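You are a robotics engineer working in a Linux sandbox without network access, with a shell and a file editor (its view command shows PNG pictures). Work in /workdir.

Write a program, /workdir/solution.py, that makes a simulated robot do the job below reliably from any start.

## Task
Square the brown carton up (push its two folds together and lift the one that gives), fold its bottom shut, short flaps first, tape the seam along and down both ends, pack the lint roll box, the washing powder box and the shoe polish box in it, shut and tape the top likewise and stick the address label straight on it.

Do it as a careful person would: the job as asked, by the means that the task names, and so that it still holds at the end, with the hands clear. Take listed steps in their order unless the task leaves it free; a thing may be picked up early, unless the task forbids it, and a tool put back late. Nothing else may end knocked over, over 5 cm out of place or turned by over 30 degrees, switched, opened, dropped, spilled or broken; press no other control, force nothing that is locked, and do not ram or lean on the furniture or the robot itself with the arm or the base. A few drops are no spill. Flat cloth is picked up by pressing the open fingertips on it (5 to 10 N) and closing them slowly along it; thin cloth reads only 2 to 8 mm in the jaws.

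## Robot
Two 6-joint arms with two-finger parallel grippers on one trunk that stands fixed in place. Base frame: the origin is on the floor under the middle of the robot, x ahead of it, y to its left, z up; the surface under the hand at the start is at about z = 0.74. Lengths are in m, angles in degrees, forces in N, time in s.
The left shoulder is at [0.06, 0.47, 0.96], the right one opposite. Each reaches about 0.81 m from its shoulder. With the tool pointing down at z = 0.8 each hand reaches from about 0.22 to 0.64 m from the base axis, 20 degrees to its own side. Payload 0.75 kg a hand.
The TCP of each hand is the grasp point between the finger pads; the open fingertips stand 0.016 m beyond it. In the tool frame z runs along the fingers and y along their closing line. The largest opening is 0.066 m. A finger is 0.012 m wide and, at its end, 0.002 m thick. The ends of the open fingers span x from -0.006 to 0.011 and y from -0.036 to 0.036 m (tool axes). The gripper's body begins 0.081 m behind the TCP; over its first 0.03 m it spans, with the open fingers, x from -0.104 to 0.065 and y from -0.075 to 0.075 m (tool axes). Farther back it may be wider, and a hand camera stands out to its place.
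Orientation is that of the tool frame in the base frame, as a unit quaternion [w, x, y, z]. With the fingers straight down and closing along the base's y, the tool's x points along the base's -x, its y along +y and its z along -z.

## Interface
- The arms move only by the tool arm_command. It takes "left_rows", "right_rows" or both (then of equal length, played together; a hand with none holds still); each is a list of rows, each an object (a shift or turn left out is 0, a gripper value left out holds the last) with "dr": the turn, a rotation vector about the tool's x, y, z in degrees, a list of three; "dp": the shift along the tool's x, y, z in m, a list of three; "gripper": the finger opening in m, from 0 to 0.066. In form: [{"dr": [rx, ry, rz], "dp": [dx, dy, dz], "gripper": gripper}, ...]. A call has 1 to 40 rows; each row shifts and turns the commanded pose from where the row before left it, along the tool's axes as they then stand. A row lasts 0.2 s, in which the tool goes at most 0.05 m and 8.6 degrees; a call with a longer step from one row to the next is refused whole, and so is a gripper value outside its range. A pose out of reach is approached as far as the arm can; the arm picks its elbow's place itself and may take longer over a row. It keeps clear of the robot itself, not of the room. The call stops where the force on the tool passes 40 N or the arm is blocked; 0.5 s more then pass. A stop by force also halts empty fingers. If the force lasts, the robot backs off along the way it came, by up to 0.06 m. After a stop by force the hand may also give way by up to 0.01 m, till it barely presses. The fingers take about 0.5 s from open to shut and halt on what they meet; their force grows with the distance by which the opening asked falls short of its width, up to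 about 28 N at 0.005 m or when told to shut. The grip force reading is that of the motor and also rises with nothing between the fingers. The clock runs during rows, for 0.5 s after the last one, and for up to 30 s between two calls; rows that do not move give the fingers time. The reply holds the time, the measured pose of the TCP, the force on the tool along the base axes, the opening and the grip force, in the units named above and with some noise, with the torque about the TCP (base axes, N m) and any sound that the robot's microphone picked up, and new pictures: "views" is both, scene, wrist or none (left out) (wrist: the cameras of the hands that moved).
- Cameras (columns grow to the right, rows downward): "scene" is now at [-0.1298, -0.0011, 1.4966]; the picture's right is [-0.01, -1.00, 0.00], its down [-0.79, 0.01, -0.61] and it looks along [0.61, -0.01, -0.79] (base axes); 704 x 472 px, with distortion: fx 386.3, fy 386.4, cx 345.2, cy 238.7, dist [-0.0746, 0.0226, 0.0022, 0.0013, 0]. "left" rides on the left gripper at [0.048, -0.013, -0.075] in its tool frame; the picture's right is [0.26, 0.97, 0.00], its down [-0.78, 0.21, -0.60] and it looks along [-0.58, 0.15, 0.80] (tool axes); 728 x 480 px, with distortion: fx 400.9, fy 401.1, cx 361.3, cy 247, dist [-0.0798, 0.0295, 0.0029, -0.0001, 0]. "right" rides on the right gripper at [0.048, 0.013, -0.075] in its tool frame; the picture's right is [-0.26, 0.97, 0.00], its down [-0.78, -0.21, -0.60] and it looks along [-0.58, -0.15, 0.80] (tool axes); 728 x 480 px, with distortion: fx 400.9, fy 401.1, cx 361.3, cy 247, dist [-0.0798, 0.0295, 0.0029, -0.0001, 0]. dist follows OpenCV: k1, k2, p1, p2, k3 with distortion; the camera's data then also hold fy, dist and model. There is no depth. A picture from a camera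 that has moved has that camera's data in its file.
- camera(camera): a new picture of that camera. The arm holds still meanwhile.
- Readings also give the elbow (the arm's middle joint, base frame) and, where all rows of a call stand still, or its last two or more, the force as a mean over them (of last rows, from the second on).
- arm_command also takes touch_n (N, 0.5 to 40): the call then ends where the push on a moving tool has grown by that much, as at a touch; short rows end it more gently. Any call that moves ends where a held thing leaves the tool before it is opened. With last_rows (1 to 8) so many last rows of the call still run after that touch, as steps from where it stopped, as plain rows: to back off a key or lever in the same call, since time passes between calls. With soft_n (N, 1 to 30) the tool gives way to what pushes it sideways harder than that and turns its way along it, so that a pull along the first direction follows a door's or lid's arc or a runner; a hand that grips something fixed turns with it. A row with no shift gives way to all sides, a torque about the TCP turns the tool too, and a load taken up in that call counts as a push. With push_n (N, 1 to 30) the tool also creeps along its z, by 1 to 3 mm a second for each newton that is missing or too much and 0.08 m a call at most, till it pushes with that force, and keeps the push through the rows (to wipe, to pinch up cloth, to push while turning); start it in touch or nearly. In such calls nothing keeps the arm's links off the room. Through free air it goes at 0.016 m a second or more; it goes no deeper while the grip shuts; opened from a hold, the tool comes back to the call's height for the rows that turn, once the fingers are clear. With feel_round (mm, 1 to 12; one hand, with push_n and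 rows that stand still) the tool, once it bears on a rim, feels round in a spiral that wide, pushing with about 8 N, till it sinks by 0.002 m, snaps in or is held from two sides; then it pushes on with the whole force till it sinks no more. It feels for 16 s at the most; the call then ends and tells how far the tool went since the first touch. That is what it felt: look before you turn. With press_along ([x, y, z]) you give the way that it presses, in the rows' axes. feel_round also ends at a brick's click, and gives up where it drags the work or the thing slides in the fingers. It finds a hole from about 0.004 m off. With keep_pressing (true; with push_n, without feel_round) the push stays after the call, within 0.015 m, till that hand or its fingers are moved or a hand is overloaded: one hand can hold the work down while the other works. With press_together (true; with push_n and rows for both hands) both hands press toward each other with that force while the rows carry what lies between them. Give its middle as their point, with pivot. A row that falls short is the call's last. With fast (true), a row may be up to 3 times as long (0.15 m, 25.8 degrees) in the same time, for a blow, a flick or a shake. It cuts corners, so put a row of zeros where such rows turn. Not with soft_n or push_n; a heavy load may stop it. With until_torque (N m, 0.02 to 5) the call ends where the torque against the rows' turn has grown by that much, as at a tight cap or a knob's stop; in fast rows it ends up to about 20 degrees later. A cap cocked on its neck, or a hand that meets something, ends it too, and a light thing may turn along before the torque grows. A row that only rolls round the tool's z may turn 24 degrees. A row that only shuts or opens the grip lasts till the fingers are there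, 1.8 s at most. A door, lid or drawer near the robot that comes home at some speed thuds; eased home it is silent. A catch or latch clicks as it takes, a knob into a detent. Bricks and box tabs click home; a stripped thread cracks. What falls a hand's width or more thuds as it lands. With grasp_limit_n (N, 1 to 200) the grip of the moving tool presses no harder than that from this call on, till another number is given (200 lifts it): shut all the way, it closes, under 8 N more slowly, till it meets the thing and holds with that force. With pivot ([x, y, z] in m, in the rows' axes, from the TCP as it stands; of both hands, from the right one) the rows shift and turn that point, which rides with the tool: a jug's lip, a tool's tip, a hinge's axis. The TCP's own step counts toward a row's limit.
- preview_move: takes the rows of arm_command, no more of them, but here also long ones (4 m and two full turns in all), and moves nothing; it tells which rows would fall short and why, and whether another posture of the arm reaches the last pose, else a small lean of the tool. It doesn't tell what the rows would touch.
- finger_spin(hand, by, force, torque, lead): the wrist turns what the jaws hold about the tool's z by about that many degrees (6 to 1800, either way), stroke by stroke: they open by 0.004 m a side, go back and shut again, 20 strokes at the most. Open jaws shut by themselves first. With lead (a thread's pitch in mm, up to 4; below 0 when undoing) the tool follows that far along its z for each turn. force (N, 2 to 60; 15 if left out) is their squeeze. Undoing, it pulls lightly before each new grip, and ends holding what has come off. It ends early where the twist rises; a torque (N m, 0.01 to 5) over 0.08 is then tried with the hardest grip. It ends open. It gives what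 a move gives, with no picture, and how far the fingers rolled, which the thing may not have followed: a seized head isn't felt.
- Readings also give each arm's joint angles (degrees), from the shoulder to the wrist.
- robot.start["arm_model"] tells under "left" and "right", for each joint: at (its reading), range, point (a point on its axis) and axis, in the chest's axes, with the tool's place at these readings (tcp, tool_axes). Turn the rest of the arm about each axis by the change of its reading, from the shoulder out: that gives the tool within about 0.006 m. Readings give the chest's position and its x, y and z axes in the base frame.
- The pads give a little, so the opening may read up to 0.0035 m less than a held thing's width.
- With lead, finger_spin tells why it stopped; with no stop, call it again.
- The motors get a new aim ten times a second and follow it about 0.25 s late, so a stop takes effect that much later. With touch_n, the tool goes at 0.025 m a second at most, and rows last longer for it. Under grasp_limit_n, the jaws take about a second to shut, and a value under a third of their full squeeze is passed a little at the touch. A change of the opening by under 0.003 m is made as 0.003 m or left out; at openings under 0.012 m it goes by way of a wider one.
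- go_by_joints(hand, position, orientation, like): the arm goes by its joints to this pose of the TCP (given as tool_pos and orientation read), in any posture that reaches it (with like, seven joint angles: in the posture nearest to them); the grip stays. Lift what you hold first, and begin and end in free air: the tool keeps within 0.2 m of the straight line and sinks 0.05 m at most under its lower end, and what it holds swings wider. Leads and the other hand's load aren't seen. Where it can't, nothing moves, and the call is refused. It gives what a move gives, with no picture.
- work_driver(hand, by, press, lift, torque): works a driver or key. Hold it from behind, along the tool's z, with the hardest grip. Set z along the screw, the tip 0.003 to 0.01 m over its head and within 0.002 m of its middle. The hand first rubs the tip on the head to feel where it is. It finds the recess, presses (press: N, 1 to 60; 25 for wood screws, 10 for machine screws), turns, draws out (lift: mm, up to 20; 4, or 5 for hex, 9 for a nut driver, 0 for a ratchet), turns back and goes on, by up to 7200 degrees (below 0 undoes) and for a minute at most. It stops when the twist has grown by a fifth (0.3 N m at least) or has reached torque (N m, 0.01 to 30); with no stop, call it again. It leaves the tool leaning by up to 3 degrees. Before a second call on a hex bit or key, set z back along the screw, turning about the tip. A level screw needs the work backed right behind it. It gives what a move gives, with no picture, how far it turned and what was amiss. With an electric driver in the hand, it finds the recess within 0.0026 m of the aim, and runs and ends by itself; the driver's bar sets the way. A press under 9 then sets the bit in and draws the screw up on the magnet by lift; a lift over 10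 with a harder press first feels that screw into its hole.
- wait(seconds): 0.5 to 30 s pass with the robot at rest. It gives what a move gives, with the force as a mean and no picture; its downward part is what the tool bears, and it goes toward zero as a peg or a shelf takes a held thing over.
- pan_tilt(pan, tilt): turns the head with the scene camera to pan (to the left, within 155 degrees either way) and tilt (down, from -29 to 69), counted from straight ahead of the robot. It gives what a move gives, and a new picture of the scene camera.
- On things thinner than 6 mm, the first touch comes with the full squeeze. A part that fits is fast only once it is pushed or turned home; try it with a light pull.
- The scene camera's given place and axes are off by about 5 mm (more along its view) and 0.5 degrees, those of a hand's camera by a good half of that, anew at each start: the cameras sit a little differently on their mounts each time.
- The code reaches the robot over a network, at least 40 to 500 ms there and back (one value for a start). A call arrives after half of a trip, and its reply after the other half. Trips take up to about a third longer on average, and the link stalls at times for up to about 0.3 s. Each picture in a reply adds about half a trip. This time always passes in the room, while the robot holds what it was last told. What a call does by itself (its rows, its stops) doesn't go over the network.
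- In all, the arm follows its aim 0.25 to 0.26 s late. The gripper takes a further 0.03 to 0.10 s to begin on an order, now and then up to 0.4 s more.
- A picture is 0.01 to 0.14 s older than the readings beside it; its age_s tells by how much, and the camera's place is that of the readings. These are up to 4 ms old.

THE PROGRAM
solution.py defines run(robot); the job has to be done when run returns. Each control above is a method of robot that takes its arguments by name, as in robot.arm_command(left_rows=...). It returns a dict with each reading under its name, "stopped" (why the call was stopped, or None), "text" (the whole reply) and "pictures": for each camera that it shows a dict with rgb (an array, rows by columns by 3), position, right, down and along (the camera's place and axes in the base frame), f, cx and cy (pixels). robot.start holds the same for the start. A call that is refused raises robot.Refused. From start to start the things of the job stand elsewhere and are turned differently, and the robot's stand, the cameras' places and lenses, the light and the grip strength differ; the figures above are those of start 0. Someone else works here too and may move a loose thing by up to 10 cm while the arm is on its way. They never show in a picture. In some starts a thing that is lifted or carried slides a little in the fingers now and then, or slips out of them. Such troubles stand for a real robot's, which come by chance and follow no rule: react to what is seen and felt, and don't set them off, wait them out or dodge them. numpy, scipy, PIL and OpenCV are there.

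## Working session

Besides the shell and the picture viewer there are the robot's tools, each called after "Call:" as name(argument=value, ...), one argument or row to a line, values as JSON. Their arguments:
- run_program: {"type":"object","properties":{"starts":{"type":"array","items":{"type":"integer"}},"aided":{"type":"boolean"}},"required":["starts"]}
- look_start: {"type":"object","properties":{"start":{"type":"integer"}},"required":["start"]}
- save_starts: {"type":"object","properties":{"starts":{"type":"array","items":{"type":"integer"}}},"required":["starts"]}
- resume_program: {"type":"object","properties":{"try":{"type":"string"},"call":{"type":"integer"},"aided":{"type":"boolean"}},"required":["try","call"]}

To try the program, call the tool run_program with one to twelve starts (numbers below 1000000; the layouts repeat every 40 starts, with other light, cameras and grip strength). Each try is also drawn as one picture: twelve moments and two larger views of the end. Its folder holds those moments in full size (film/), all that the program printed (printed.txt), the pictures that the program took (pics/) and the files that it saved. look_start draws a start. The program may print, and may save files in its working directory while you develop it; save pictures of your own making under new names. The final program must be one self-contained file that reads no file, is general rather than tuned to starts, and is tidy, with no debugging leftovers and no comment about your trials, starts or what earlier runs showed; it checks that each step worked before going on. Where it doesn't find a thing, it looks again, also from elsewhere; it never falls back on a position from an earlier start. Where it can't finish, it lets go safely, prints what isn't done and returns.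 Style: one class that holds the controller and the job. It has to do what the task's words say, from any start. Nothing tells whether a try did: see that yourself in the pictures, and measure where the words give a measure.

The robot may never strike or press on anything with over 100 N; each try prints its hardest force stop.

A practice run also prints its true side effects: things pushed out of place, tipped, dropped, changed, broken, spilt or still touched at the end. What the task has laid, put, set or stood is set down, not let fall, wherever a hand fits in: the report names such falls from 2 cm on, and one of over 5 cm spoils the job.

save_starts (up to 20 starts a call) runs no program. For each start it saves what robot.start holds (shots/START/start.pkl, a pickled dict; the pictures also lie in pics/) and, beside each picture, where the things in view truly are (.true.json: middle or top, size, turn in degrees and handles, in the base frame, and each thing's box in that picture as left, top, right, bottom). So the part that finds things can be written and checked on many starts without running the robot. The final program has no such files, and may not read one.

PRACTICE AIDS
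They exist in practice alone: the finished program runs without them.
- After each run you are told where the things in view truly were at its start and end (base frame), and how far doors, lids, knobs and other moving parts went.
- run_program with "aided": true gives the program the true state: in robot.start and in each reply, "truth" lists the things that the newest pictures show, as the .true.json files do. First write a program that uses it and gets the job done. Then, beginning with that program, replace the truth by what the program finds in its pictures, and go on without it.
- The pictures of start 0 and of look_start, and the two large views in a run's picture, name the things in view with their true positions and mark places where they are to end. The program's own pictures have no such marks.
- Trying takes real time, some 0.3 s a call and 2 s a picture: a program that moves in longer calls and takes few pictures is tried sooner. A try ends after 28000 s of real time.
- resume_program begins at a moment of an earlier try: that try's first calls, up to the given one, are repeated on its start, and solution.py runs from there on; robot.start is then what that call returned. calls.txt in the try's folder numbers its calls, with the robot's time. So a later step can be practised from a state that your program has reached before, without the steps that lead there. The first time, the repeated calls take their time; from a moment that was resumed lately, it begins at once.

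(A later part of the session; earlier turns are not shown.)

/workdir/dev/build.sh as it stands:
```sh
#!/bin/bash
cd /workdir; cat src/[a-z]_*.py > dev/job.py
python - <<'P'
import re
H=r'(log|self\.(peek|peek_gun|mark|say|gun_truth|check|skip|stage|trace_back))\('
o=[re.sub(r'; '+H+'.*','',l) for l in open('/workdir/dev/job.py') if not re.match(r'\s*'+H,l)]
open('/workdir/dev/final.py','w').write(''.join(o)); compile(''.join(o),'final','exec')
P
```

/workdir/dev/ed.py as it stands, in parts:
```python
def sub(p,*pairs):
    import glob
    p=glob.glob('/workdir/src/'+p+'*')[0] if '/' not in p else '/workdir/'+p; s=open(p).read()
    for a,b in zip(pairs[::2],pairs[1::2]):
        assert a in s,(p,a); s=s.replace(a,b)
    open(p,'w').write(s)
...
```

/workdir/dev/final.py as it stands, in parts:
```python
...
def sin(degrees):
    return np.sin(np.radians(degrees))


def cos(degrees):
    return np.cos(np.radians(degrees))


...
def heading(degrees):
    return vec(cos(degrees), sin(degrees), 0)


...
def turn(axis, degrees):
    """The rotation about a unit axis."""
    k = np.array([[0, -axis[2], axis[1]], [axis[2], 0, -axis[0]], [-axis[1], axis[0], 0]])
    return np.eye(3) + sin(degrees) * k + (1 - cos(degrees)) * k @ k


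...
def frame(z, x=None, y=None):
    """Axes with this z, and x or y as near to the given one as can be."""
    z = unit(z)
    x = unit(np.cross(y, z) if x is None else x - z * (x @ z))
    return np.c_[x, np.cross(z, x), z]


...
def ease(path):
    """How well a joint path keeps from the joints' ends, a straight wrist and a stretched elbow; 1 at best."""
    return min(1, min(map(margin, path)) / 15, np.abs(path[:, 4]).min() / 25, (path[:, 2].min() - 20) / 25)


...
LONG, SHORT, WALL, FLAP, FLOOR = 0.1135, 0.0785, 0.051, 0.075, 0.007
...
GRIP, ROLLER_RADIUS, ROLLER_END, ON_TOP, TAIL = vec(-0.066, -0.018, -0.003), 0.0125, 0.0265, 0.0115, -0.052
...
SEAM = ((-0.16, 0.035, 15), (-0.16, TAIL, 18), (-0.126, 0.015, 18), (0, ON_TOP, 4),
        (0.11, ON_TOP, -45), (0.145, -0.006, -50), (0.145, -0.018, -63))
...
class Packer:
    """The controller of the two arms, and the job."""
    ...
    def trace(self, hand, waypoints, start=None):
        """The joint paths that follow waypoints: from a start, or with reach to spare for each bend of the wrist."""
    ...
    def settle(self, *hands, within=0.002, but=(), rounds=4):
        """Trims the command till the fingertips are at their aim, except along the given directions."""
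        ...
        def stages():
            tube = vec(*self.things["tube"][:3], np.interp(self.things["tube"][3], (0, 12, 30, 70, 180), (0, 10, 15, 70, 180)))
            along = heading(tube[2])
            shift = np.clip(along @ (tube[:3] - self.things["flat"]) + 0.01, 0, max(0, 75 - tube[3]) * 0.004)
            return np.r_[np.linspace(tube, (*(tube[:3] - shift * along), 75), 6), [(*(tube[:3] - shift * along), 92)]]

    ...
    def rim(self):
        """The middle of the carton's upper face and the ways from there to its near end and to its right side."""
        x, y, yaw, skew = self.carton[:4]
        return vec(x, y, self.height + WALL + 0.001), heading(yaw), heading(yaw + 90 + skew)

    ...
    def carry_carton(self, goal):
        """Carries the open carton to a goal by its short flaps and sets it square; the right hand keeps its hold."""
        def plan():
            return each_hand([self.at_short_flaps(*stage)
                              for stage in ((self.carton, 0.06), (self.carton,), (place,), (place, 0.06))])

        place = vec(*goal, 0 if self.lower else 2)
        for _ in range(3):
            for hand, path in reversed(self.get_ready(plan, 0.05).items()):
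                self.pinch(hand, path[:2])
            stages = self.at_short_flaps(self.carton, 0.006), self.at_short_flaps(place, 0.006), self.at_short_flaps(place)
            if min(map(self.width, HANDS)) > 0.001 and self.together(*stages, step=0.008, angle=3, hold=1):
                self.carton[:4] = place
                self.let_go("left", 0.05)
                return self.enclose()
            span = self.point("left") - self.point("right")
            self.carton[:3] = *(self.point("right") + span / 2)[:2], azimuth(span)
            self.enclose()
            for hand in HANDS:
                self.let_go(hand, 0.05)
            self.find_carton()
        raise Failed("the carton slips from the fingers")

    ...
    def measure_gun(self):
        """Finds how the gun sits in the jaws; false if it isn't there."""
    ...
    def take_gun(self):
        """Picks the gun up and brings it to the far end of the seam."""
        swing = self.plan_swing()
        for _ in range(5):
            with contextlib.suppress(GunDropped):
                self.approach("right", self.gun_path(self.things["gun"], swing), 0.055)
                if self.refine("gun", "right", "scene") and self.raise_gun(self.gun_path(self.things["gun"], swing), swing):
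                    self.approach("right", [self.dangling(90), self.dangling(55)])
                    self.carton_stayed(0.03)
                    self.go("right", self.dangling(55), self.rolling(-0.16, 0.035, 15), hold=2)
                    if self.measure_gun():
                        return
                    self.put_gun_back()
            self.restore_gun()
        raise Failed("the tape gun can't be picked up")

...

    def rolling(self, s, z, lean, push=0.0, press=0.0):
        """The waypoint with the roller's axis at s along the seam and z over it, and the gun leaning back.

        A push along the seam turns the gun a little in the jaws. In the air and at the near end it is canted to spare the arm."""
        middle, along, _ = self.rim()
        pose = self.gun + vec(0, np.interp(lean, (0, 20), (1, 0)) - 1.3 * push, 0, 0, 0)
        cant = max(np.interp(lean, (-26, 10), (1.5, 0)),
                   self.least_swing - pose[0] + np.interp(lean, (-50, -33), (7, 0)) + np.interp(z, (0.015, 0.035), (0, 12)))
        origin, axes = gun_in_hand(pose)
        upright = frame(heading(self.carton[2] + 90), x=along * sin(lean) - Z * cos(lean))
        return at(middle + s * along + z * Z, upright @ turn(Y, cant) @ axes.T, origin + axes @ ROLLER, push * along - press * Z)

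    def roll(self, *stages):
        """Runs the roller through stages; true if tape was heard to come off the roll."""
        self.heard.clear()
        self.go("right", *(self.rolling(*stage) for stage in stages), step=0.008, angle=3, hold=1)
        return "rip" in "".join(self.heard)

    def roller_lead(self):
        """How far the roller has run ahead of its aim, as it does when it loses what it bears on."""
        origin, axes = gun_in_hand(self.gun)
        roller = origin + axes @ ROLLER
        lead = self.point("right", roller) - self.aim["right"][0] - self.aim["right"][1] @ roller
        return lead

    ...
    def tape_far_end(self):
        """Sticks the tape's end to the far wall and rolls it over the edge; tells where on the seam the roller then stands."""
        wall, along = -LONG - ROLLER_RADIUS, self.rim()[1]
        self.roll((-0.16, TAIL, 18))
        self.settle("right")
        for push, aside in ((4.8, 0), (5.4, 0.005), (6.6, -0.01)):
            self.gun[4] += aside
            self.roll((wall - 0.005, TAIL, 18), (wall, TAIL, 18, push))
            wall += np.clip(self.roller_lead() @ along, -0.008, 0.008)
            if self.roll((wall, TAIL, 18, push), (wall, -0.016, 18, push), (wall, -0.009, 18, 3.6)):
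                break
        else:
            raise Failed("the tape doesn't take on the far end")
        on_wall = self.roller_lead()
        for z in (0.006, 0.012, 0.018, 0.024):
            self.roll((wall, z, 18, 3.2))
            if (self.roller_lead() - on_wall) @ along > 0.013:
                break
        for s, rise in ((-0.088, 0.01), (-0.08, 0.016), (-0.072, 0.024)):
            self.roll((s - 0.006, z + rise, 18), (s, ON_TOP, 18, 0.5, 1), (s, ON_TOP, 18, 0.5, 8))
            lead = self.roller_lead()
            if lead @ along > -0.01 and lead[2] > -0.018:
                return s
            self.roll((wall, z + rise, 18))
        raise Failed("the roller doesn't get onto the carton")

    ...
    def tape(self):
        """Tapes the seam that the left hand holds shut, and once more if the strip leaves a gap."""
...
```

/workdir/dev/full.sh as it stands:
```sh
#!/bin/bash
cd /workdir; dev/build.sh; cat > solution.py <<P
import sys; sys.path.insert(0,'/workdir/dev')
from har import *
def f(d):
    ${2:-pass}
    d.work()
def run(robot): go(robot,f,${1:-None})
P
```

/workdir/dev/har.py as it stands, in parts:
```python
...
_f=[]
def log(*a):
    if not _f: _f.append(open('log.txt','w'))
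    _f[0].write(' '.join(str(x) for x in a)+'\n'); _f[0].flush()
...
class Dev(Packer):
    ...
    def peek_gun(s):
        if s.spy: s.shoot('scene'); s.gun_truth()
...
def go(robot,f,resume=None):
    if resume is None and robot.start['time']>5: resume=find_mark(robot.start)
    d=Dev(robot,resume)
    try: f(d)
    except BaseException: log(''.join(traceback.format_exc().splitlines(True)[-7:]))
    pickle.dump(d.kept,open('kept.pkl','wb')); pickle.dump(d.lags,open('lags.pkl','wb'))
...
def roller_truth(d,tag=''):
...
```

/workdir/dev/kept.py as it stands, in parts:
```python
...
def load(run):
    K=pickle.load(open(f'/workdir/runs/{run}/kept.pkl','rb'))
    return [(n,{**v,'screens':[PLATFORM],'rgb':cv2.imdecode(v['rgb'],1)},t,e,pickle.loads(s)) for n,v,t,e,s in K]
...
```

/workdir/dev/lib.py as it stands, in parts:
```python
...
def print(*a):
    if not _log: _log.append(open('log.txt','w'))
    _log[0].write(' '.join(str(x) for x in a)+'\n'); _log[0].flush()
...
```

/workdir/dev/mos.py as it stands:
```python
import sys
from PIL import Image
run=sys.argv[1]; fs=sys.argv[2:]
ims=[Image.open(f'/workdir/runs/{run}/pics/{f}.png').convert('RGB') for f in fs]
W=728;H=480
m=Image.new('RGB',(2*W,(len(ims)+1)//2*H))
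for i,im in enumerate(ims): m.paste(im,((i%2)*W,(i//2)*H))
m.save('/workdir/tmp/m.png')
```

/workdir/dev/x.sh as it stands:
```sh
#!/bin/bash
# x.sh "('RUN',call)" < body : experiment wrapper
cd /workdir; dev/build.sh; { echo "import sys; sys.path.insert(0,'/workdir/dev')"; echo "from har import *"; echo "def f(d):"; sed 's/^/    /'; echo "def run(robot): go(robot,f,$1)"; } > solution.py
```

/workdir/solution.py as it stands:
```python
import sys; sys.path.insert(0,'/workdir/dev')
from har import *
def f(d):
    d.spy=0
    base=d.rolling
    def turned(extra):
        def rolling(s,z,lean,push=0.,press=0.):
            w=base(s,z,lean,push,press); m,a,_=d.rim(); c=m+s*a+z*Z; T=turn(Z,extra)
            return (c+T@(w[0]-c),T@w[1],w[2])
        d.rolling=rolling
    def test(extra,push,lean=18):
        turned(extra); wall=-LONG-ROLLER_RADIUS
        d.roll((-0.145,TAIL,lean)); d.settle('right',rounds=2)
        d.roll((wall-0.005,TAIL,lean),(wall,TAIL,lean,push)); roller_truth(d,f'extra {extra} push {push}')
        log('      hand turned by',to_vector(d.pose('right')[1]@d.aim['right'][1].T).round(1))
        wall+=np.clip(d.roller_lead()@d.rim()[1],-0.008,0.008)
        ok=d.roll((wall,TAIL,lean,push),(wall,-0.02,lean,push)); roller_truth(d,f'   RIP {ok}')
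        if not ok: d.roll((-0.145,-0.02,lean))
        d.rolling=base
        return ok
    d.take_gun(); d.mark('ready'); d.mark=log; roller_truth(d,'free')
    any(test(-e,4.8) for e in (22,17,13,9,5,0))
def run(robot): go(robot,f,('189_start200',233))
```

Call:
resume_program(
  try="189_start200",
  call=233,
  aided=true,
)

```text
start 200: the program ran to its end; ended at 526 s after 30 calls; force stops 0; side effects: post carton back bottom is still touched; post carton front bottom is still touched; post gun is still touched; picture: runs/198_start200/film.png
truly, at the start (base frame, m): brown carton middle [0.405, 0.005, 0.742], turned -90.0 degrees; lint roll box middle [0.595, 0.079, 0.763], turned 138.0 degrees; brown carton inside top [0.36, 0.005, 0.818], turned -90.0 degrees; washing powder box middle [0.629, -0.098, 0.76], turned 10.0 degrees; shoe polish box middle [0.6, -0.205, 0.758], turned -177.0 degrees; address label middle [0.55, 0.22, 0.815], turned -90.0 degrees; brown carton back wall middle [0.405, -0.145, 0.751], turned to 178.0 degrees (shut 90.0, open 0.0); brown carton back bottom flap middle [0.316, -0.145, 0.751], turned to 0.0 degrees (shut 90.0, open 0.0); brown carton back top flap middle [0.494, -0.145, 0.751], turned to 0.0 degrees (shut 90.0, open 0.0); brown carton left wall middle [0.405, 0.04, 0.748], turned to 2.0 degrees (shut 90.0, open 0.0); brown carton left bottom flap middle [0.32, 0.04, 0.748], turned to 0.0 degrees (shut 90.0, open 0.0); label feeder middle [0.576, 0.22, 0.777], turned -90.0 degrees; brown carton left top flap middle [0.49, 0.04, 0.748], turned to 0.0 degrees (shut 90.0, open 0.0); red tape gun middle [0.444, -0.403, 0.769], turned 5.0 degrees; brown carton front bottom flap middle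 [0.316, 0.005, 0.742], turned to 0.0 degrees (shut 90.0, open 0.0); brown carton front top flap middle [0.494, 0.005, 0.742], turned to 0.0 degrees (shut 90.0, open 0.0)
truly, at the end (base frame, m): brown carton middle [0.343, -0.205, 0.866], turned -43.0 degrees; lint roll box middle [0.595, 0.079, 0.763], turned 138.0 degrees; brown carton inside top [0.395, -0.149, 0.911], turned -43.0 degrees; washing powder box middle [0.629, -0.098, 0.76], turned 10.0 degrees; address label middle [0.55, 0.22, 0.815], turned -90.0 degrees; brown carton left bottom flap middle [0.342, -0.101, 0.913], turned to 90.0 degrees (shut 90.0, open 0.0); brown carton front bottom flap middle [0.369, -0.177, 0.917], turned to 90.3 degrees (shut 90.0, open 0.0); brown carton left wall middle [0.314, -0.074, 0.866], turned to 88.3 degrees (shut 90.0, open 0.0); brown carton back bottom flap middle [0.424, -0.123, 0.917], turned to 90.3 degrees (shut 90.0, open 0.0); red tape gun middle [0.533, -0.322, 1.02], turned 115.0 degrees; brown carton back wall middle [0.45, -0.095, 0.866], turned to 91.7 degrees (shut 90.0, open 0.0); brown carton left top flap middle [0.314, -0.074, 0.781], turned to 0.0 degrees (shut 90.0, open 0.0); brown carton front top flap middle [0.344, -0.204, 0.778], turned to 1.5 degrees (shut 90.0, open 0.0); brown carton right wall middle [0.479, -0.226, 0.866], turned to 88.3 degrees (shut 90.0, open 0.0); label feeder middle [0.576, 0.22, 0.777], turned -90.0 degrees
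truly, parts that move: brown carton back wall turns from 90 (shut) to 0 (open) degrees: 178 at the start, 91.7 to 178 on the way, 91.7 at the end; brown carton back bottom flap turns from 90 (shut) to 0 (open) degrees: 0 at the start, 0 to 90.3 on the way, 90.3 at the end; brown carton back top flap turns from 90 (shut) to 0 (open) degrees: 0 at the start, 0 to 0 on the way, 0 at the end; brown carton left wall turns from 90 (shut) to 0 (open) degrees: 2 at the start, 2 to 88.3 on the way, 88.3 at the end; brown carton left bottom flap turns from 90 (shut) to 0 (open) degrees: 0 at the start, 0 to 90 on the way, 90 at the end; brown carton left top flap turns from 90 (shut) to 0 (open) degrees: 0 at the start, 0 to 0 on the way, 0 at the end; brown carton front bottom flap turns from 90 (shut) to 0 (open) degrees: 0 at the start, 0 to 90.3 on the way, 90.3 at the end; brown carton front top flap turns from 90 (shut) to 0 (open) degrees: 0 at the start, 0 to 1.5 on the way, 1.5 at the end
```

```bash
cd /workdir; grep -vE "^steer|heard: (rip|snap)|stayed| T KB" runs/198*/log.txt | cut -c1-220
```

```text
least swing 31
refine gun [ 0.446 -0.403  4.818] [-0.003 -0.001  0.404] 0.4373539158261175
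pinch 0.0232
== mark 250 raised t=505
gun [35.472 -1.124  1.049 -0.009 -0.004] 0.2909986557382603
#256 T gun sw 34.6 play 0.6 grip [-0.007 -0.007 -0.007] roller s,t,z [-0.167  0.005  0.04 ] lean 15 C [ 0.395 -0.149] -42.0 90 w0.0217 N20 F4.3,-6.2 e [ 0 -1 -2]
== mark 256 ready t=516
#257 free roller [-0.167  0.008  0.04 ] yaw -0.7 skew -1.7 (est -0.2,-0.5) up -8 lean 15 inhand [-2. -0.  0.] grip [-7. -6. -8.] w0.0217 F4.3 cost 5
#261 extra -22 push 4.8 roller [-0.132 -0.    -0.049] yaw -20.6 skew -1.7 (est -0.2,0.5) up -1 lean 17 inhand [ 4. -0. -4.] grip [-8. -4. -5.] w0.0238 F-7.5 cost 3
      hand turned by [-0.2 -0.4 -0.1]
lead -0.0021018227834039556 0.0019582954547991416
#263    RIP True roller [-0.132  0.001 -0.018] yaw -19.4 skew -1.7 (est -0.2,0.5) up -1 lean 17 inhand [ 4. -0. -5.] grip [-8. -5. -5.] w0.0238 F-2.8 cost 2
```

```bash
cd /workdir && cat dev/ed.py && python - <<'E'
import sys; sys.path.insert(0,'dev')
from ed import *
sub('i_','def rolling(self, s, z, lean, push=0.0, press=0.0):','def rolling(self, s, z, lean, push=0.0, press=0.0, skew=0.0):',
'upright = frame(heading(self.carton[2] + 90), x=along * sin(lean) - Z * cos(lean))','upright = turn(Z, -skew) @ frame(heading(self.carton[2] + 90), x=along * sin(lean) - Z * cos(lean))',
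'def roll(self, *stages):','def roll(self, *stages, skew=0.0):',
'self.go("right", *(self.rolling(*stage) for stage in stages), step=0.008','self.go("right", *(self.rolling(*stage, skew=skew) for stage in stages), step=0.008',
'''tells where on the seam the roller then stands."""
        wall, along = -LONG - ROLLER_RADIUS, self.rim()[1]
        self.roll((-0.16, TAIL, 18))
        self.settle("right")
        for push, aside in ((4.8, 0), (5.4, 0.005), (6.6, -0.01)):
            self.gun[4] += aside
            self.roll((wall - 0.005, TAIL, 18), (wall, TAIL, 18, push))
            wall += np.clip(self.roller_lead() @ along, -0.008, 0.008)
            if self.roll((wall, TAIL, 18, push), (wall, -0.016, 18, push), (wall, -0.009, 18, 3.6)):
                break
''','''tells where on the seam the roller then stands.

        The roller's free end leads by a skew, as the tape can't take if the gun's side plate meets the wall first."""
        wall, along = -LONG - ROLLER_RADIUS, self.rim()[1]
        for push, skew in ((4.8, 5), (4.8, 12), (5.4, 19), (6.2, 19)):
            self.roll((-0.16, TAIL, 18), skew=skew)
            self.settle("right")
            self.roll((wall - 0.005, TAIL, 18), (wall, TAIL, 18, push), skew=skew); self.peek_roller()
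            wall += np.clip(self.roller_lead() @ along, -0.008, 0.008)
            if self.roll((wall, TAIL, 18, push), (wall, -0.016, 18, push), (wall, -0.009, 18, 3.6), skew=skew):
                break
            self.roll((-0.16, -0.009, 18), SEAM[0])
            self.measure_gun()
''',
'self.roll((wall, z, 18, 3.2))','self.roll((wall, z, 18, 3.2), skew=skew / 2)',
'self.rolling(-0.16, 0.035, 15), hold=2','self.rolling(*SEAM[0]), hold=2')
E
sed -i 's/peek|peek_gun|/peek|peek_gun|peek_roller|/' dev/build.sh
sed -i 's/^    once=0/    def peek_roller(s): roller_truth(s)\n    once=0/' dev/har.py
dev/build.sh; cat > tmp/reach.py <<'E'
import sys; sys.path.insert(0,'/workdir/dev')
from har import *
import har
har._f.append(open('/dev/null','w'))
for lg in sorted(glob.glob('/workdir/runs/1[78][047]_*/log.txt')):
    M=pickle.load(open(lg[:-7]+'marks.pkl','rb'))
    for n in re.findall(r'== mark (\d+) ready',open(lg).read()):
        d=Packer.__new__(Dev); d.__dict__.update(pickle.loads(M[int(n)])); w=-LONG-ROLLER_RADIUS; o=[]
        for k in (0,5,12,19):
            W=[d.aim['right'],d.rolling(-.16,TAIL,18,skew=k),d.rolling(w,TAIL,18,5.4,skew=k),d.rolling(w,-.016,18,5.4,skew=k),d.rolling(w,-.009,18,3.6,skew=k),d.rolling(w,.024,18,3.2,skew=k/2),d.rolling(-.094,.034,18)]
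            P=d.trace('right',W,d.aim_joints['right']); o.append(f"{ease(P[0]):.2f}" if P else 'NONE')
        print(lg.split('/')[3][4:],n,*o,end=' | ')
E
python tmp/reach.py
```

```text
def sub(p,*pairs):
    import glob
    p=glob.glob('/workdir/src/'+p+'*')[0] if '/' not in p else '/workdir/'+p; s=open(p).read()
    for a,b in zip(pairs[::2],pairs[1::2]):
        assert a in s,(p,a); s=s.replace(a,b)
    open(p,'w').write(s)
def method(name,text):
    """replace a def (top level or method) by text"""
    import glob,re
    for p in glob.glob('/workdir/src/*.py'):
        s=open(p).read(); m=re.search(r'^( *)def '+name+r'\(',s,re.M)
        if not m or len(m.group(1))>4: continue
        e=re.search(r'\n\n+(?= {0,%d}\S)'%len(m.group(1)),s[m.start():]); end=m.start()+e.start()+1 if e else len(s)
        open(p,'w').write(s[:m.start()]+text.strip('\n')+'\n'+s[end:] if text else s[:m.start()].rstrip('\n')+'\n'+s[end:]); return
    raise KeyError(name)
start43 294 1.00 1.00 1.00 1.00 | start43 798 1.00 1.00 1.00 1.00 | start55 306 1.00 1.00 1.00 1.00 | start56 294 1.00 1.00 1.00 1.00 | start56 721 1.00 1.00 1.00 1.00 | start61 371 1.00 1.00 1.00 1.00 | start61 885 1.00 1.00 1.00 1.00 | start67 276 1.00 1.00 1.00 1.00 | start67 759 1.00 1.00 1.00 1.00 | start68 320 1.00 1.00 1.00 1.00 | start68 823 1.00 1.00 1.00 1.00 | start57 319 1.00 1.00 1.00 1.00 | start57 860 1.00 1.00 1.00 1.00 | start58 302 0.91 1.00 1.00 1.00 | start58 779 1.00 1.00 1.00 1.00 | start59 268 1.00 1.00 1.00 1.00 | start59 339 1.00 1.00 1.00 1.00 | start59 832 1.00 1.00 1.00 1.00 | start59 900 1.00 1.00 1.00 1.00 | start62 271 1.00 1.00 1.00 1.00 | start62 787 1.00 1.00 1.00 1.00 | start63 298 1.00 1.00 1.00 1.00 | start63 753 1.00 1.00 1.00 1.00 | start79 326 1.00 1.00 1.00 1.00 | start119 311 1.00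 1.00 1.00 1.00 | start119 747 1.00 1.00 1.00 1.00 | start65 315 1.00 1.00 1.00 1.00 | start65 785 1.00 1.00 1.00 1.00 | start66 300 1.00 1.00 1.00 1.00 | start66 786 1.00 1.00 1.00 1.00 | start69 315 0.93 1.00 1.00 1.00 | start69 816 1.00 1.00 1.00 1.00 | start70 330 0.99 1.00 1.00 1.00 | start70 773 1.00 1.00 1.00 1.00 | start71 283 0.92 1.00 1.00 1.00 | start71 355 0.96 1.00 1.00 1.00 | start71 429 0.93 1.00 1.00 1.00 | Traceback (most recent call last):
  File "/workdir/tmp/reach.py", line 6, in <module>
    M=pickle.load(open(lg[:-7]+'marks.pkl','rb'))
                  ~~~~^^^^^^^^^^^^^^^^^^^^^^^^^^
FileNotFoundError: [Errno 2] No such file or directory: '/workdir/runs/180_start71/marks.pkl'
```

```bash
cd /workdir && dev/x.sh "('189_start200',233)" <<'E'
d.spy=0; d.mark=log
roll=d.roll
d.roll=lambda *a,skew=0.: roll(*a,skew=skew*19/5)
Dev.peek_gun=lambda s: roller_truth(s) if 'gun' not in s.obstacles else None
d.tape()
E
```

```text
(no output)
```

Call:
resume_program(
  try="189_start200",
  call=233,
  aided=true,
)

```text
start 200: the program ran to its end; ended at 634 s after 97 calls; force stops 0; side effects: none; picture: runs/199_start200/film.png
truly, at the start (base frame, m): brown carton middle [0.405, 0.005, 0.742], turned -90.0 degrees; lint roll box middle [0.595, 0.079, 0.763], turned 138.0 degrees; brown carton inside top [0.36, 0.005, 0.818], turned -90.0 degrees; washing powder box middle [0.629, -0.098, 0.76], turned 10.0 degrees; shoe polish box middle [0.6, -0.205, 0.758], turned -177.0 degrees; address label middle [0.55, 0.22, 0.815], turned -90.0 degrees; brown carton back wall middle [0.405, -0.145, 0.751], turned to 178.0 degrees (shut 90.0, open 0.0); brown carton back bottom flap middle [0.316, -0.145, 0.751], turned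 to 0.0 degrees (shut 90.0, open 0.0); brown carton back top flap middle [0.494, -0.145, 0.751], turned to 0.0 degrees (shut 90.0, open 0.0); brown carton left wall middle [0.405, 0.04, 0.748], turned to 2.0 degrees (shut 90.0, open 0.0); brown carton left bottom flap middle [0.32, 0.04, 0.748], turned to 0.0 degrees (shut 90.0, open 0.0); label feeder middle [0.576, 0.22, 0.777], turned -90.0 degrees; brown carton left top flap middle [0.49, 0.04, 0.748], turned to 0.0 degrees (shut 90.0, open 0.0); red tape gun middle [0.444, -0.403, 0.769], turned 5.0 degrees; brown carton front bottom flap middle [0.316, 0.005, 0.742], turned to 0.0 degrees (shut 90.0, open 0.0); brown carton front top flap middle [0.494, 0.005, 0.742], turned to 0.0 degrees (shut 90.0, open 0.0)
truly, at the end (base frame, m): brown carton middle [0.343, -0.204, 0.866], turned -43.0 degrees; lint roll box middle [0.595, 0.079, 0.763], turned 138.0 degrees; brown carton inside top [0.395, -0.148, 0.911], turned -43.0 degrees; washing powder box middle [0.629, -0.098, 0.76], turned 10.0 degrees; shoe polish box middle [0.6, -0.205, 0.758], turned -177.0 degrees; address label middle [0.55, 0.22, 0.815], turned -90.0 degrees; brown carton right wall middle [0.479, -0.225, 0.866], turned to 88.3 degrees (shut 90.0, open 0.0); brown carton right bottom flap middle [0.452, -0.199, 0.908], turned to 97.4 degrees (shut 90.0, open 0.0); brown carton right top flap middle [0.479, -0.225, 0.782], turned to 0.0 degrees (shut 90.0, open 0.0); red tape gun middle [0.444, -0.409, 0.769], turned 2.0 degrees; brown carton front bottom flap middle [0.369, -0.176, 0.917], turned to 90.2 degrees (shut 90.0, open 0.0); brown carton back bottom flap middle [0.425, -0.122, 0.917], turned to 90.3 degrees (shut 90.0, open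 0.0); brown carton back wall middle [0.451, -0.094, 0.866], turned to 91.7 degrees (shut 90.0, open 0.0); brown carton front top flap middle [0.343, -0.204, 0.778], turned to 0.8 degrees (shut 90.0, open 0.0); brown carton back top flap middle [0.45, -0.095, 0.778], turned to 0.7 degrees (shut 90.0, open 0.0); brown carton left bottom flap middle [0.342, -0.1, 0.913], turned to 90.0 degrees (shut 90.0, open 0.0)
truly, parts that move: brown carton back wall turns from 90 (shut) to 0 (open) degrees: 178 at the start, 91.7 to 178 on the way, 91.7 at the end; brown carton back bottom flap turns from 90 (shut) to 0 (open) degrees: 0 at the start, 0 to 90.3 on the way, 90.3 at the end; brown carton back top flap turns from 90 (shut) to 0 (open) degrees: 0 at the start, 0 to 0.7 on the way, 0.7 at the end; brown carton left wall turns from 90 (shut) to 0 (open) degrees: 2 at the start, 2 to 88.3 on the way, 88.3 at the end; brown carton left bottom flap turns from 90 (shut) to 0 (open) degrees: 0 at the start, 0 to 90 on the way, 90 at the end; brown carton left top flap turns from 90 (shut) to 0 (open) degrees: 0 at the start, 0 to 0 on the way, 0 at the end; brown carton front bottom flap turns from 90 (shut) to 0 (open) degrees: 0 at the start, 0 to 90.3 on the way, 90.2 at the end; brown carton front top flap turns from 90 (shut) to 0 (open) degrees: 0 at the start, 0 to 1.5 on the way, 0.8 at the end
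```

```bash
cd /workdir; grep -vE "^steer|^lead|heard: (rip|snap)|stayed| T (KB|gun)" runs/199*/log.txt | sed 's/skew.*) up/up/' | cut -c1-200; python dev/mos.py 199_start200 $(ls runs/199_start200/pics | grep png | sed 's/.png//' | sort -n | tail -2)
```

```text
least swing 31
refine gun [ 0.446 -0.403  4.763] [-0.003 -0.001  0.349] 0.43833229296253184
pinch 0.0232
#247  roller [-0.34   0.086 -0.15 ] yaw -77.7 up -57 lean -41 inhand [ 8. 71. -3.] grip [0. 4. 1.] w0.0232 F1.3 cost 1
#250  roller [-0.383  0.077 -0.142] yaw -59.6 up -40 lean -38 inhand [-1. -0. -1.] grip [-13.   2.  -8.] w0.0217 F1.7 cost 1
raised
gun [34.042 -1.965  0.583 -0.013 -0.005] 0.3101447703131242
ready
#259  roller [-0.161 -0.    -0.045] yaw -19.9 up 0 lean 19 inhand [-2.  0.  2.] grip [-9. -6. -5.] w0.0217 F-3.9 cost 6
#261  roller [-0.131  0.001 -0.049] yaw -15.8 up -0 lean 18 inhand [ 3.  1. -4.] grip [-10.  -5.  -4.] w0.0238 F-6.6 cost 2
#262  roller [-0.131  0.001 -0.049] yaw -15.8 up -0 lean 18 inhand [ 3.  1. -4.] grip [-10.  -5.  -4.] w0.0238 F-6.6 cost 2
#264  roller [-0.131  0.003 -0.011] yaw -13.9 up -0 lean 18 inhand [ 2.  1. -7.] grip [-11.  -4.  -5.] w0.0238 F-2.1 cost 2
#266  roller [-0.097 -0.011  0.022] yaw -10.0 up 1 lean 26 inhand [-1.  0.  2.] grip [-11.  -6.  -5.] w0.0217 F5.6 cost 0
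#268  roller [-0.083  0.     0.011] yaw 0.7 up 1 lean 22 inhand [-3.  0.  2.] grip [-11.  -7.  -6.] w0.0217 F-5.9 cost 0
#270  roller [-0.082 -0.001  0.011] yaw 0.1 up 1 lean 22 inhand [-3.  0.  2.] grip [-11.  -7.  -6.] w0.022 F-5.3 cost 2
#273  roller [-0.028  0.     0.011] yaw 0.4 up 1 lean 20 inhand [-4.  0.  3.] grip [-10.  -7.  -6.] w0.0223 F-4.5 cost 4
half
#283  roller [ 0.011 -0.     0.01 ] yaw 0.8 up 0 lean 9 inhand [-5.  0.  2.] grip [-11.  -7.  -7.] w0.0223 F-3.2 cost 2
#286  roller [0.043 0.005 0.01 ] yaw -0.7 up 0 lean -10 inhand [-2.  2.  2.] grip [-12.  -7.  -5.] w0.0217 F-1.4 cost 0
#289  roller [0.063 0.005 0.011] yaw 0.2 up 1 lean -25 inhand [-1.  2.  1.] grip [-13.  -6.  -5.] w0.0217 F-3.1 cost 1
edge
#292  roller [0.095 0.004 0.01 ] yaw 0.1 up 0 lean -45 inhand [-0.  2.  1.] grip [-13.  -5.  -5.] w0.022 F-4.8 cost 3
#294  roller [0.103 0.005 0.011] yaw -0.3 up -0 lean -45 inhand [-0.  2.  1.] grip [-14.  -5.  -5.] w0.022 F-6.1 cost 1
#296  roller [ 0.128  0.005 -0.003] yaw 0.1 up 0 lean -41 inhand [-4.  2.  1.] grip [-14.  -6.  -5.] w0.022 F-5.1 cost 2
#298  roller [ 0.137  0.003 -0.025] yaw 2.2 up -1 lean -64 inhand [-3.  2.  2.] grip [-15.  -4.  -5.] w0.022 F-7.2 cost 0
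#301  roller [ 0.125  0.003 -0.027] yaw -0.4 up -5 lean -64 inhand [-6.  3.  9.] grip [-16.  -5.  -5.] w0.0238 F4.2 cost 2
#303  roller [ 0.125  0.005 -0.058] yaw -2.6 up -7 lean -64 inhand [-5.  4. 11.] grip [-15.  -4.  -5.] w0.0241 F5.8 cost 2
#305  roller [ 0.198 -0.001 -0.061] yaw -3.4 up -2 lean -24 inhand [-5.  2.  9.] grip [-13.  -7.  -5.] w0.0235 F3.5 cost 0
fallen ((array([ 0.447, -0.408,  1.464]), 0), np.float64(0.42597461812789844)) ((array([ 0.448, -0.408,  1.582]), 0), np.float64(0.42176913681342126)) ((array([ 0.442, -0.405, 14.363]), -90), np.float
carton [  0.397  -0.148 137.647  -2.84   90.     90.     90.     90.   ] 0.36112738964857155
tape [1. 1. 1. 1.]
```

View /workdir/tmp/m.png

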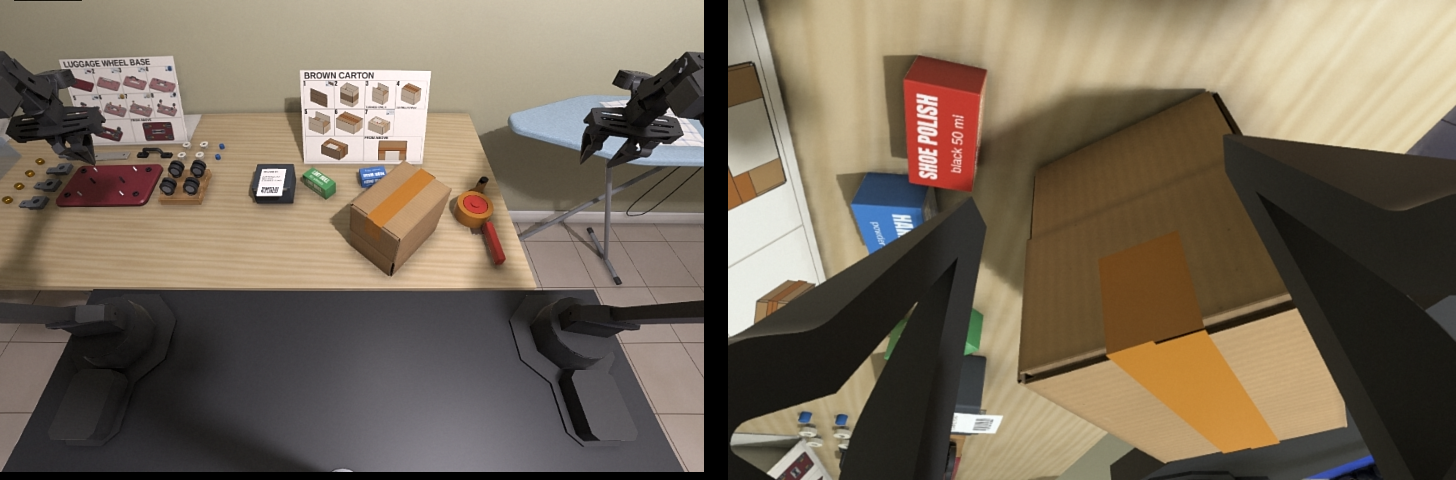

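```bash
cd /workdir && sed -i 's/((4.8, 5), (4.8, 12), (5.4, 19), (6.2, 19))/((4.8, 10), (4.8, 18), (5.4, 24), (6.2, 24))/' src/i_tape.py; grep -H "^tape" runs/1[6-8]*/log.txt | grep -v "\[1. 1. 1. 1.\]" | cut -c1-100; sed -n '4,40p' runs/180_start71/solution.py | grep -i -A3 "variant(" | cut -c1-200; grep -E "=====|T gun" runs/179_start71/log.txt runs/180_start71/log.txt | cut -d: -f2 | cut -c1-130 | head -30
python - <<'E'
import glob,re,json,numpy as np,cv2
from PIL import Image
tiles=[]
for r in sorted(glob.glob('runs/19[45]_*')+glob.glob('runs/187_*')):
    fs=sorted(glob.glob(r+'/pics/*.png'),key=lambda s:int(re.search(r'/(\d+)_[a-z]+.png',s).group(1)))
    hits=[i for i,f in enumerate(fs) if 'right' in f and (lambda j:j['along'][2]<-0.4 and j['along'][1]>0.45 and j['along'][0]<-0.3 and j['position'][0]>0.5)(json.load(open(f[:-4]+'.json')))]
    print(r,[fs[i].split('/')[-1][:-10] for i in hits])
E
```

```text
runs/162_start54/log.txt:tape [1.   1.   0.55 1.  ]
runs/168_start45/log.txt:tape [0.95 0.95 1.   1.  ]
runs/170_start68/log.txt:tape_far_end < lay_tape < tape < work
runs/174_start59/log.txt:tape [0.85 0.85 0.   1.  ]
runs/174_start59/log.txt:tape [0.5  0.55 0.   1.  ]
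runs/177_start71/log.txt:tape [0.75 0.75 0.   1.  ]
runs/177_start71/log.txt:tape [0.85 0.85 0.6  1.  ]
runs/177_start71/log.txt:tape [0.85 0.85 0.6  1.  ]
runs/177_start71/log.txt:tape < work
runs/178_start71/log.txt:tape [0.85 0.85 0.65 1.  ]
runs/183_start71/log.txt:tape [1. 1. 0. 1.]
runs/184_start73/log.txt:tape [0.85 0.85 1.   1.  ]
    def variant(name,dpress=0,dt=0,ls=34):
        d.least_swing=ls
        def rolling(s,z,lean,push=0.,press=0.):
            if press>0 and lean<0: press+=dpress
--
    variant('t-8',dt=-0.008)
    variant('cant',ls=31)
    variant('press+3',dpress=3)
def run(robot): go(robot,f,('177_start71',283))
===== t-8
===== t-8
#316 T gun sw 35.9 play 0.6 grip [-0.014  0.003 -0.008] roller s,t,z [-0.156  0.012  0.037] lean 17 C [ 0.382 -0.083] -40.0 90 w0.
===== cant
runs/187_start200 []
runs/187_start207 []
runs/187_start213 []
runs/187_start220 []
runs/187_start224 []
runs/187_start236 ['368']
runs/194_start241 []
runs/194_start242 []
runs/194_start243 []
runs/194_start244 []
runs/194_start245 []
runs/194_start246 []
runs/195_start248 []
runs/195_start251 []
runs/195_start255 []
runs/195_start259 []
runs/195_start266 ['383']
runs/195_start270 []
```

```bash
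cd /workdir && cat > tmp/x_head.txt <<'E'
d.spy=0
base=d.rolling
def test(skew,dt,push=4.8,lean=18):
    def rolling(*a,**k):
        w=base(*a,skew=skew); return (w[0]+dt*d.rim()[2],w[1],w[2])
    d.rolling=rolling; wall=-LONG-ROLLER_RADIUS
    d.roll((-0.145,TAIL,lean)); d.settle('right',rounds=2)
    d.roll((wall-0.005,TAIL,lean),(wall,TAIL,lean,push)); roller_truth(d,f'skew {skew} dt {dt} push {push}')
    wall+=np.clip(d.roller_lead()@d.rim()[1],-0.008,0.008)
    ok=d.roll((wall,TAIL,lean,push),(wall,-0.016,lean,push)); roller_truth(d,f'   RIP {ok}')
    if not ok: d.roll((-0.145,-0.02,lean))
    d.rolling=base
    return ok
d.take_gun(); d.mark=log
E
{ cat tmp/x_head.txt; echo "any(test(12,dt) for dt in (0.03,0.023,0.017,0.011,0))"; } | dev/x.sh "('189_start200',233)"
```

```text
(no output)
```

Call:
resume_program(
  try="189_start200",
  call=233,
  aided=true,
)

```text
start 200: the program ran to its end; ended at 558 s after 54 calls; force stops 0; side effects: post carton back bottom is still touched; post carton front bottom is still touched; post gun is still touched; picture: runs/200_start200/film.png
truly, at the start (base frame, m): brown carton middle [0.405, 0.005, 0.742], turned -90.0 degrees; lint roll box middle [0.595, 0.079, 0.763], turned 138.0 degrees; brown carton inside top [0.36, 0.005, 0.818], turned -90.0 degrees; washing powder box middle [0.629, -0.098, 0.76], turned 10.0 degrees; shoe polish box middle [0.6, -0.205, 0.758], turned -177.0 degrees; address label middle [0.55, 0.22, 0.815], turned -90.0 degrees; brown carton back wall middle [0.405, -0.145, 0.751], turned to 178.0 degrees (shut 90.0, open 0.0); brown carton back bottom flap middle [0.316, -0.145, 0.751], turned to 0.0 degrees (shut 90.0, open 0.0); brown carton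 back top flap middle [0.494, -0.145, 0.751], turned to 0.0 degrees (shut 90.0, open 0.0); brown carton left wall middle [0.405, 0.04, 0.748], turned to 2.0 degrees (shut 90.0, open 0.0); brown carton left bottom flap middle [0.32, 0.04, 0.748], turned to 0.0 degrees (shut 90.0, open 0.0); label feeder middle [0.576, 0.22, 0.777], turned -90.0 degrees; brown carton left top flap middle [0.49, 0.04, 0.748], turned to 0.0 degrees (shut 90.0, open 0.0); red tape gun middle [0.444, -0.403, 0.769], turned 5.0 degrees; brown carton front bottom flap middle [0.316, 0.005, 0.742], turned to 0.0 degrees (shut 90.0, open 0.0); brown carton front top flap middle [0.494, 0.005, 0.742], turned to 0.0 degrees (shut 90.0, open 0.0)
truly, at the end (base frame, m): brown carton middle [0.336, -0.203, 0.866], turned -45.0 degrees; lint roll box middle [0.595, 0.079, 0.763], turned 138.0 degrees; brown carton inside top [0.39, -0.149, 0.911], turned -45.0 degrees; washing powder box middle [0.629, -0.098, 0.76], turned 10.0 degrees; address label middle [0.55, 0.22, 0.815], turned -90.0 degrees; brown carton left bottom flap middle [0.339, -0.099, 0.913], turned to 90.0 degrees (shut 90.0, open 0.0); brown carton front bottom flap middle [0.363, -0.176, 0.917], turned to 90.3 degrees (shut 90.0, open 0.0); brown carton back bottom flap middle [0.42, -0.124, 0.917], turned to 90.3 degrees (shut 90.0, open 0.0); brown carton left wall middle [0.312, -0.071, 0.866], turned to 88.2 degrees (shut 90.0, open 0.0); red tape gun middle [0.541, -0.31, 1.008], turned 122.0 degrees; brown carton back wall middle [0.447, -0.097, 0.866], turned to 91.8 degrees (shut 90.0, open 0.0); brown carton left top flap middle [0.312, -0.071, 0.781], turned to 0.0 degrees (shut 90.0, open 0.0); brown carton front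 top flap middle [0.337, -0.202, 0.778], turned to 1.5 degrees (shut 90.0, open 0.0); label feeder middle [0.576, 0.22, 0.777], turned -90.0 degrees; leaflet middle [0.809, -0.07, 0.873], turned -90.0 degrees
truly, parts that move: brown carton back wall turns from 90 (shut) to 0 (open) degrees: 178 at the start, 91.7 to 178 on the way, 91.8 at the end; brown carton back bottom flap turns from 90 (shut) to 0 (open) degrees: 0 at the start, 0 to 90.3 on the way, 90.3 at the end; brown carton back top flap turns from 90 (shut) to 0 (open) degrees: 0 at the start, 0 to 0 on the way, 0 at the end; brown carton left wall turns from 90 (shut) to 0 (open) degrees: 2 at the start, 2 to 88.3 on the way, 88.2 at the end; brown carton left bottom flap turns from 90 (shut) to 0 (open) degrees: 0 at the start, 0 to 90 on the way, 90 at the end; brown carton left top flap turns from 90 (shut) to 0 (open) degrees: 0 at the start, 0 to 0 on the way, 0 at the end; brown carton front bottom flap turns from 90 (shut) to 0 (open) degrees: 0 at the start, 0 to 90.3 on the way, 90.3 at the end; brown carton front top flap turns from 90 (shut) to 0 (open) degrees: 0 at the start, 0 to 1.5 on the way, 1.5 at the end
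```

```bash
cd /workdir && grep -E "roller|heard" runs/200_*/log.txt | sed 's/skew -1.7.*) up/up/' | cut -c1-200; { cat tmp/x_head.txt; echo "any(test(*a) for a in ((-12,-0.022),(-7,-0.018),(-3,-0.016),(0,-0.012)))"; } | dev/x.sh "('189_start200',233)"
```

```text
#256 T gun sw 33.5 play 0.4 grip [-0.008 -0.007 -0.006] roller s,t,z [-0.169 -0.001  0.039] lean 15 C [ 0.395 -0.149] -42.0 90 w0.0217 N21 F6.0,-7.8 e [-1  0 -1]
#260 skew 12 dt 0.03 push 4.8 roller [-0.13   0.036 -0.057] yaw -7.9 up -0 lean 18 inhand [ 3.  1. -5.] grip [-15.  -5.  -5.] w0.0241 F-2.3 cost 0
#262    RIP False roller [-0.127  0.044 -0.02 ] yaw -0.2 up -1 lean 18 inhand [ -1.   3. -12.] grip [-15.  -5.  -6.] w0.0244 F-0.9 cost 1
#267 skew 12 dt 0.023 push 4.8 roller [-0.126  0.035 -0.061] yaw -0.9 up 1 lean 19 inhand [ 1.  4. -9.] grip [-18.  -5.  -7.] w0.0241 F-1.6 cost 1
#269    RIP False roller [-0.127  0.033 -0.028] yaw -1.5 skew -1.8 (est 0.2,2.1) up 1 lean 18 inhand [ 2.  4. -8.] grip [-17.  -6.  -7.] w0.0241 F-6.0 cost 2
#273 skew 12 dt 0.017 push 4.8 roller [-0.127  0.027 -0.063] yaw -2.8 skew -1.8 (est 0.2,2.1) up 1 lean 18 inhand [ 2.  3. -8.] grip [-20.  -5.  -8.] w0.0238 F-1.7 cost 2
#275    RIP False roller [-0.127  0.029 -0.03 ] yaw -0.7 skew -1.8 (est 0.2,2.1) up 0 lean 18 inhand [ 1.  4. -9.] grip [-20.  -5.  -9.] w0.0238 F-3.3 cost 2
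#279 skew 12 dt 0.011 push 4.8 roller [-0.129  0.018 -0.064] yaw -3.0 skew -1.8 (est 0.2,2.1) up -0 lean 18 inhand [ 2.  2. -8.] grip [-20.  -5.  -8.] w0.0238 F-1.3 cost 2
#281    RIP False roller [-0.128  0.019 -0.032] yaw -1.0 skew -1.8 (est 0.2,2.1) up -1 lean 18 inhand [ 1.  3. -9.] grip [-21.  -6.  -9.] w0.0238 F-3.2 cost 3
#285 skew 12 dt 0 push 4.8 roller [-0.129 -0.004 -0.066] yaw -3.7 skew -1.8 (est 0.2,2.1) up -3 lean 18 inhand [ 1. -1. -8.] grip [-23.  -5. -10.] w0.0235 F-3.4 cost 1
#286 r [ 0.552 -0.301  1.088] e[ 2 -2  1] F[-3 -4 -8] w0.024 q[  5  17  70  39  76 -28] heard: rip
#287    RIP True roller [-0.128 -0.003 -0.029] yaw -1.6 skew -1.8 (est 0.2,2.1) up -4 lean 18 inhand [ 0. -0. -9.] grip [-23.  -5. -11.] w0.0235 F-0.4 cost 1
```

Call:
resume_program(
  try="189_start200",
  call=233,
  aided=true,
)

```text
start 200: the program ran to its end; ended at 524 s after 27 calls; force stops 0; side effects: post carton back bottom is still touched; post carton front bottom is still touched; post gun is still touched; picture: runs/201_start200/film.png
truly, at the start (base frame, m): brown carton middle [0.405, 0.005, 0.742], turned -90.0 degrees; lint roll box middle [0.595, 0.079, 0.763], turned 138.0 degrees; brown carton inside top [0.36, 0.005, 0.818], turned -90.0 degrees; washing powder box middle [0.629, -0.098, 0.76], turned 10.0 degrees; shoe polish box middle [0.6, -0.205, 0.758], turned -177.0 degrees; address label middle [0.55, 0.22, 0.815], turned -90.0 degrees; brown carton back wall middle [0.405, -0.145, 0.751], turned to 178.0 degrees (shut 90.0, open 0.0); brown carton back bottom flap middle [0.316, -0.145, 0.751], turned to 0.0 degrees (shut 90.0, open 0.0); brown carton back top flap middle [0.494, -0.145, 0.751], turned to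 0.0 degrees (shut 90.0, open 0.0); brown carton left wall middle [0.405, 0.04, 0.748], turned to 2.0 degrees (shut 90.0, open 0.0); brown carton left bottom flap middle [0.32, 0.04, 0.748], turned to 0.0 degrees (shut 90.0, open 0.0); label feeder middle [0.576, 0.22, 0.777], turned -90.0 degrees; brown carton left top flap middle [0.49, 0.04, 0.748], turned to 0.0 degrees (shut 90.0, open 0.0); red tape gun middle [0.444, -0.403, 0.769], turned 5.0 degrees; brown carton front bottom flap middle [0.316, 0.005, 0.742], turned to 0.0 degrees (shut 90.0, open 0.0); brown carton front top flap middle [0.494, 0.005, 0.742], turned to 0.0 degrees (shut 90.0, open 0.0)
truly, at the end (base frame, m): brown carton middle [0.343, -0.205, 0.866], turned -42.0 degrees; lint roll box middle [0.595, 0.079, 0.763], turned 138.0 degrees; brown carton inside top [0.395, -0.149, 0.911], turned -42.0 degrees; washing powder box middle [0.629, -0.098, 0.76], turned 10.0 degrees; address label middle [0.55, 0.22, 0.815], turned -90.0 degrees; brown carton left bottom flap middle [0.342, -0.101, 0.913], turned to 90.0 degrees (shut 90.0, open 0.0); brown carton left wall middle [0.314, -0.074, 0.866], turned to 88.3 degrees (shut 90.0, open 0.0); brown carton front bottom flap middle [0.369, -0.177, 0.917], turned to 90.3 degrees (shut 90.0, open 0.0); brown carton back bottom flap middle [0.424, -0.123, 0.917], turned to 90.3 degrees (shut 90.0, open 0.0); red tape gun middle [0.574, -0.266, 1.013], turned 175.0 degrees; brown carton back wall middle [0.45, -0.095, 0.866], turned to 91.7 degrees (shut 90.0, open 0.0); brown carton left top flap middle [0.314, -0.074, 0.781], turned to 0.0 degrees (shut 90.0, open 0.0); brown carton front top flap middle [0.344, -0.205, 0.778], turned to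 1.6 degrees (shut 90.0, open 0.0); leaflet middle [0.809, -0.07, 0.873], turned -90.0 degrees; label feeder middle [0.576, 0.22, 0.777], turned -90.0 degrees
truly, parts that move: brown carton back wall turns from 90 (shut) to 0 (open) degrees: 178 at the start, 91.7 to 178 on the way, 91.7 at the end; brown carton back bottom flap turns from 90 (shut) to 0 (open) degrees: 0 at the start, 0 to 90.3 on the way, 90.3 at the end; brown carton back top flap turns from 90 (shut) to 0 (open) degrees: 0 at the start, 0 to 0 on the way, 0 at the end; brown carton left wall turns from 90 (shut) to 0 (open) degrees: 2 at the start, 2 to 88.3 on the way, 88.3 at the end; brown carton left bottom flap turns from 90 (shut) to 0 (open) degrees: 0 at the start, 0 to 90 on the way, 90 at the end; brown carton left top flap turns from 90 (shut) to 0 (open) degrees: 0 at the start, 0 to 0 on the way, 0 at the end; brown carton front bottom flap turns from 90 (shut) to 0 (open) degrees: 0 at the start, 0 to 90.3 on the way, 90.3 at the end; brown carton front top flap turns from 90 (shut) to 0 (open) degrees: 0 at the start, 0 to 1.6 on the way, 1.6 at the end
```

```bash
cd /workdir && grep -E "roller|heard" runs/201_*/log.txt | sed 's/skew -1.7.*) up/up/' | cut -c1-200
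```

```text
#255 T gun sw 34.3 play 0.5 grip [-0.008 -0.007 -0.006] roller s,t,z [-0.168  0.002  0.038] lean 15 C [ 0.395 -0.149] -42.0 90 w0.0217 N21 F6.5,-7.4 e [ 1 -1 -1]
#257 r [ 0.589 -0.246  1.055] e[ 3 -5 -3] F[-9 -5 -8] w0.024 q[  9  46  26  43  99 -33] heard: rip
#258 skew -12 dt -0.022 push 4.8 roller [-0.134 -0.004 -0.05 ] yaw 19.5 up 1 lean 17 inhand [ 2.  4. -9.] grip [-10.  -5.  -9.] w0.0244 F3.3 cost 2
#260    RIP False roller [-0.136  0.014 -0.027] yaw 27.2 up 3 lean 14 inhand [ -0.   9. -14.] grip [-11.  -5. -10.] w0.0252 F-6.1 cost 3
```

```bash
cd /workdir && python - <<'E'
import sys; sys.path.insert(0,'dev')
from ed import *
sub('i_',"The roller's free end leads by a skew, as the tape can't take if the gun's side plate meets the wall first.",
"The gun is skewed so that the push doesn't swing it aside in the jaws. If no tape comes, it tries to either side.",
'''        for push, skew in ((4.8, 10), (4.8, 18), (5.4, 24), (6.2, 24)):
''','''        for push, aside in ((4.8, 0), (4.8, -0.012), (5.4, 0.012), (6.2, -0.02)):
            self.gun[4] += aside
''',
"wall, along = -LONG - ROLLER_RADIUS, self.rim()[1]\n        for push","wall, along, skew = -LONG - ROLLER_RADIUS, self.rim()[1], 18\n        for push",
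"; self.peek_roller()","",
"step=0.008, angle=3, hold=1)\n        self.peek_gun()","step=0.008, angle=3, hold=1)\n        self.peek_roller(stages[-1])")
sub('dev/har.py',"def peek_roller(s): roller_truth(s)","def peek_roller(s,t): roller_truth(s,'@'+','.join(f'{x:.3g}' for x in t))")
E
dev/full.sh None "d.spy=0; d.until=9"; awk 'length>130' dev/final.py
```

```text
(no output)
```

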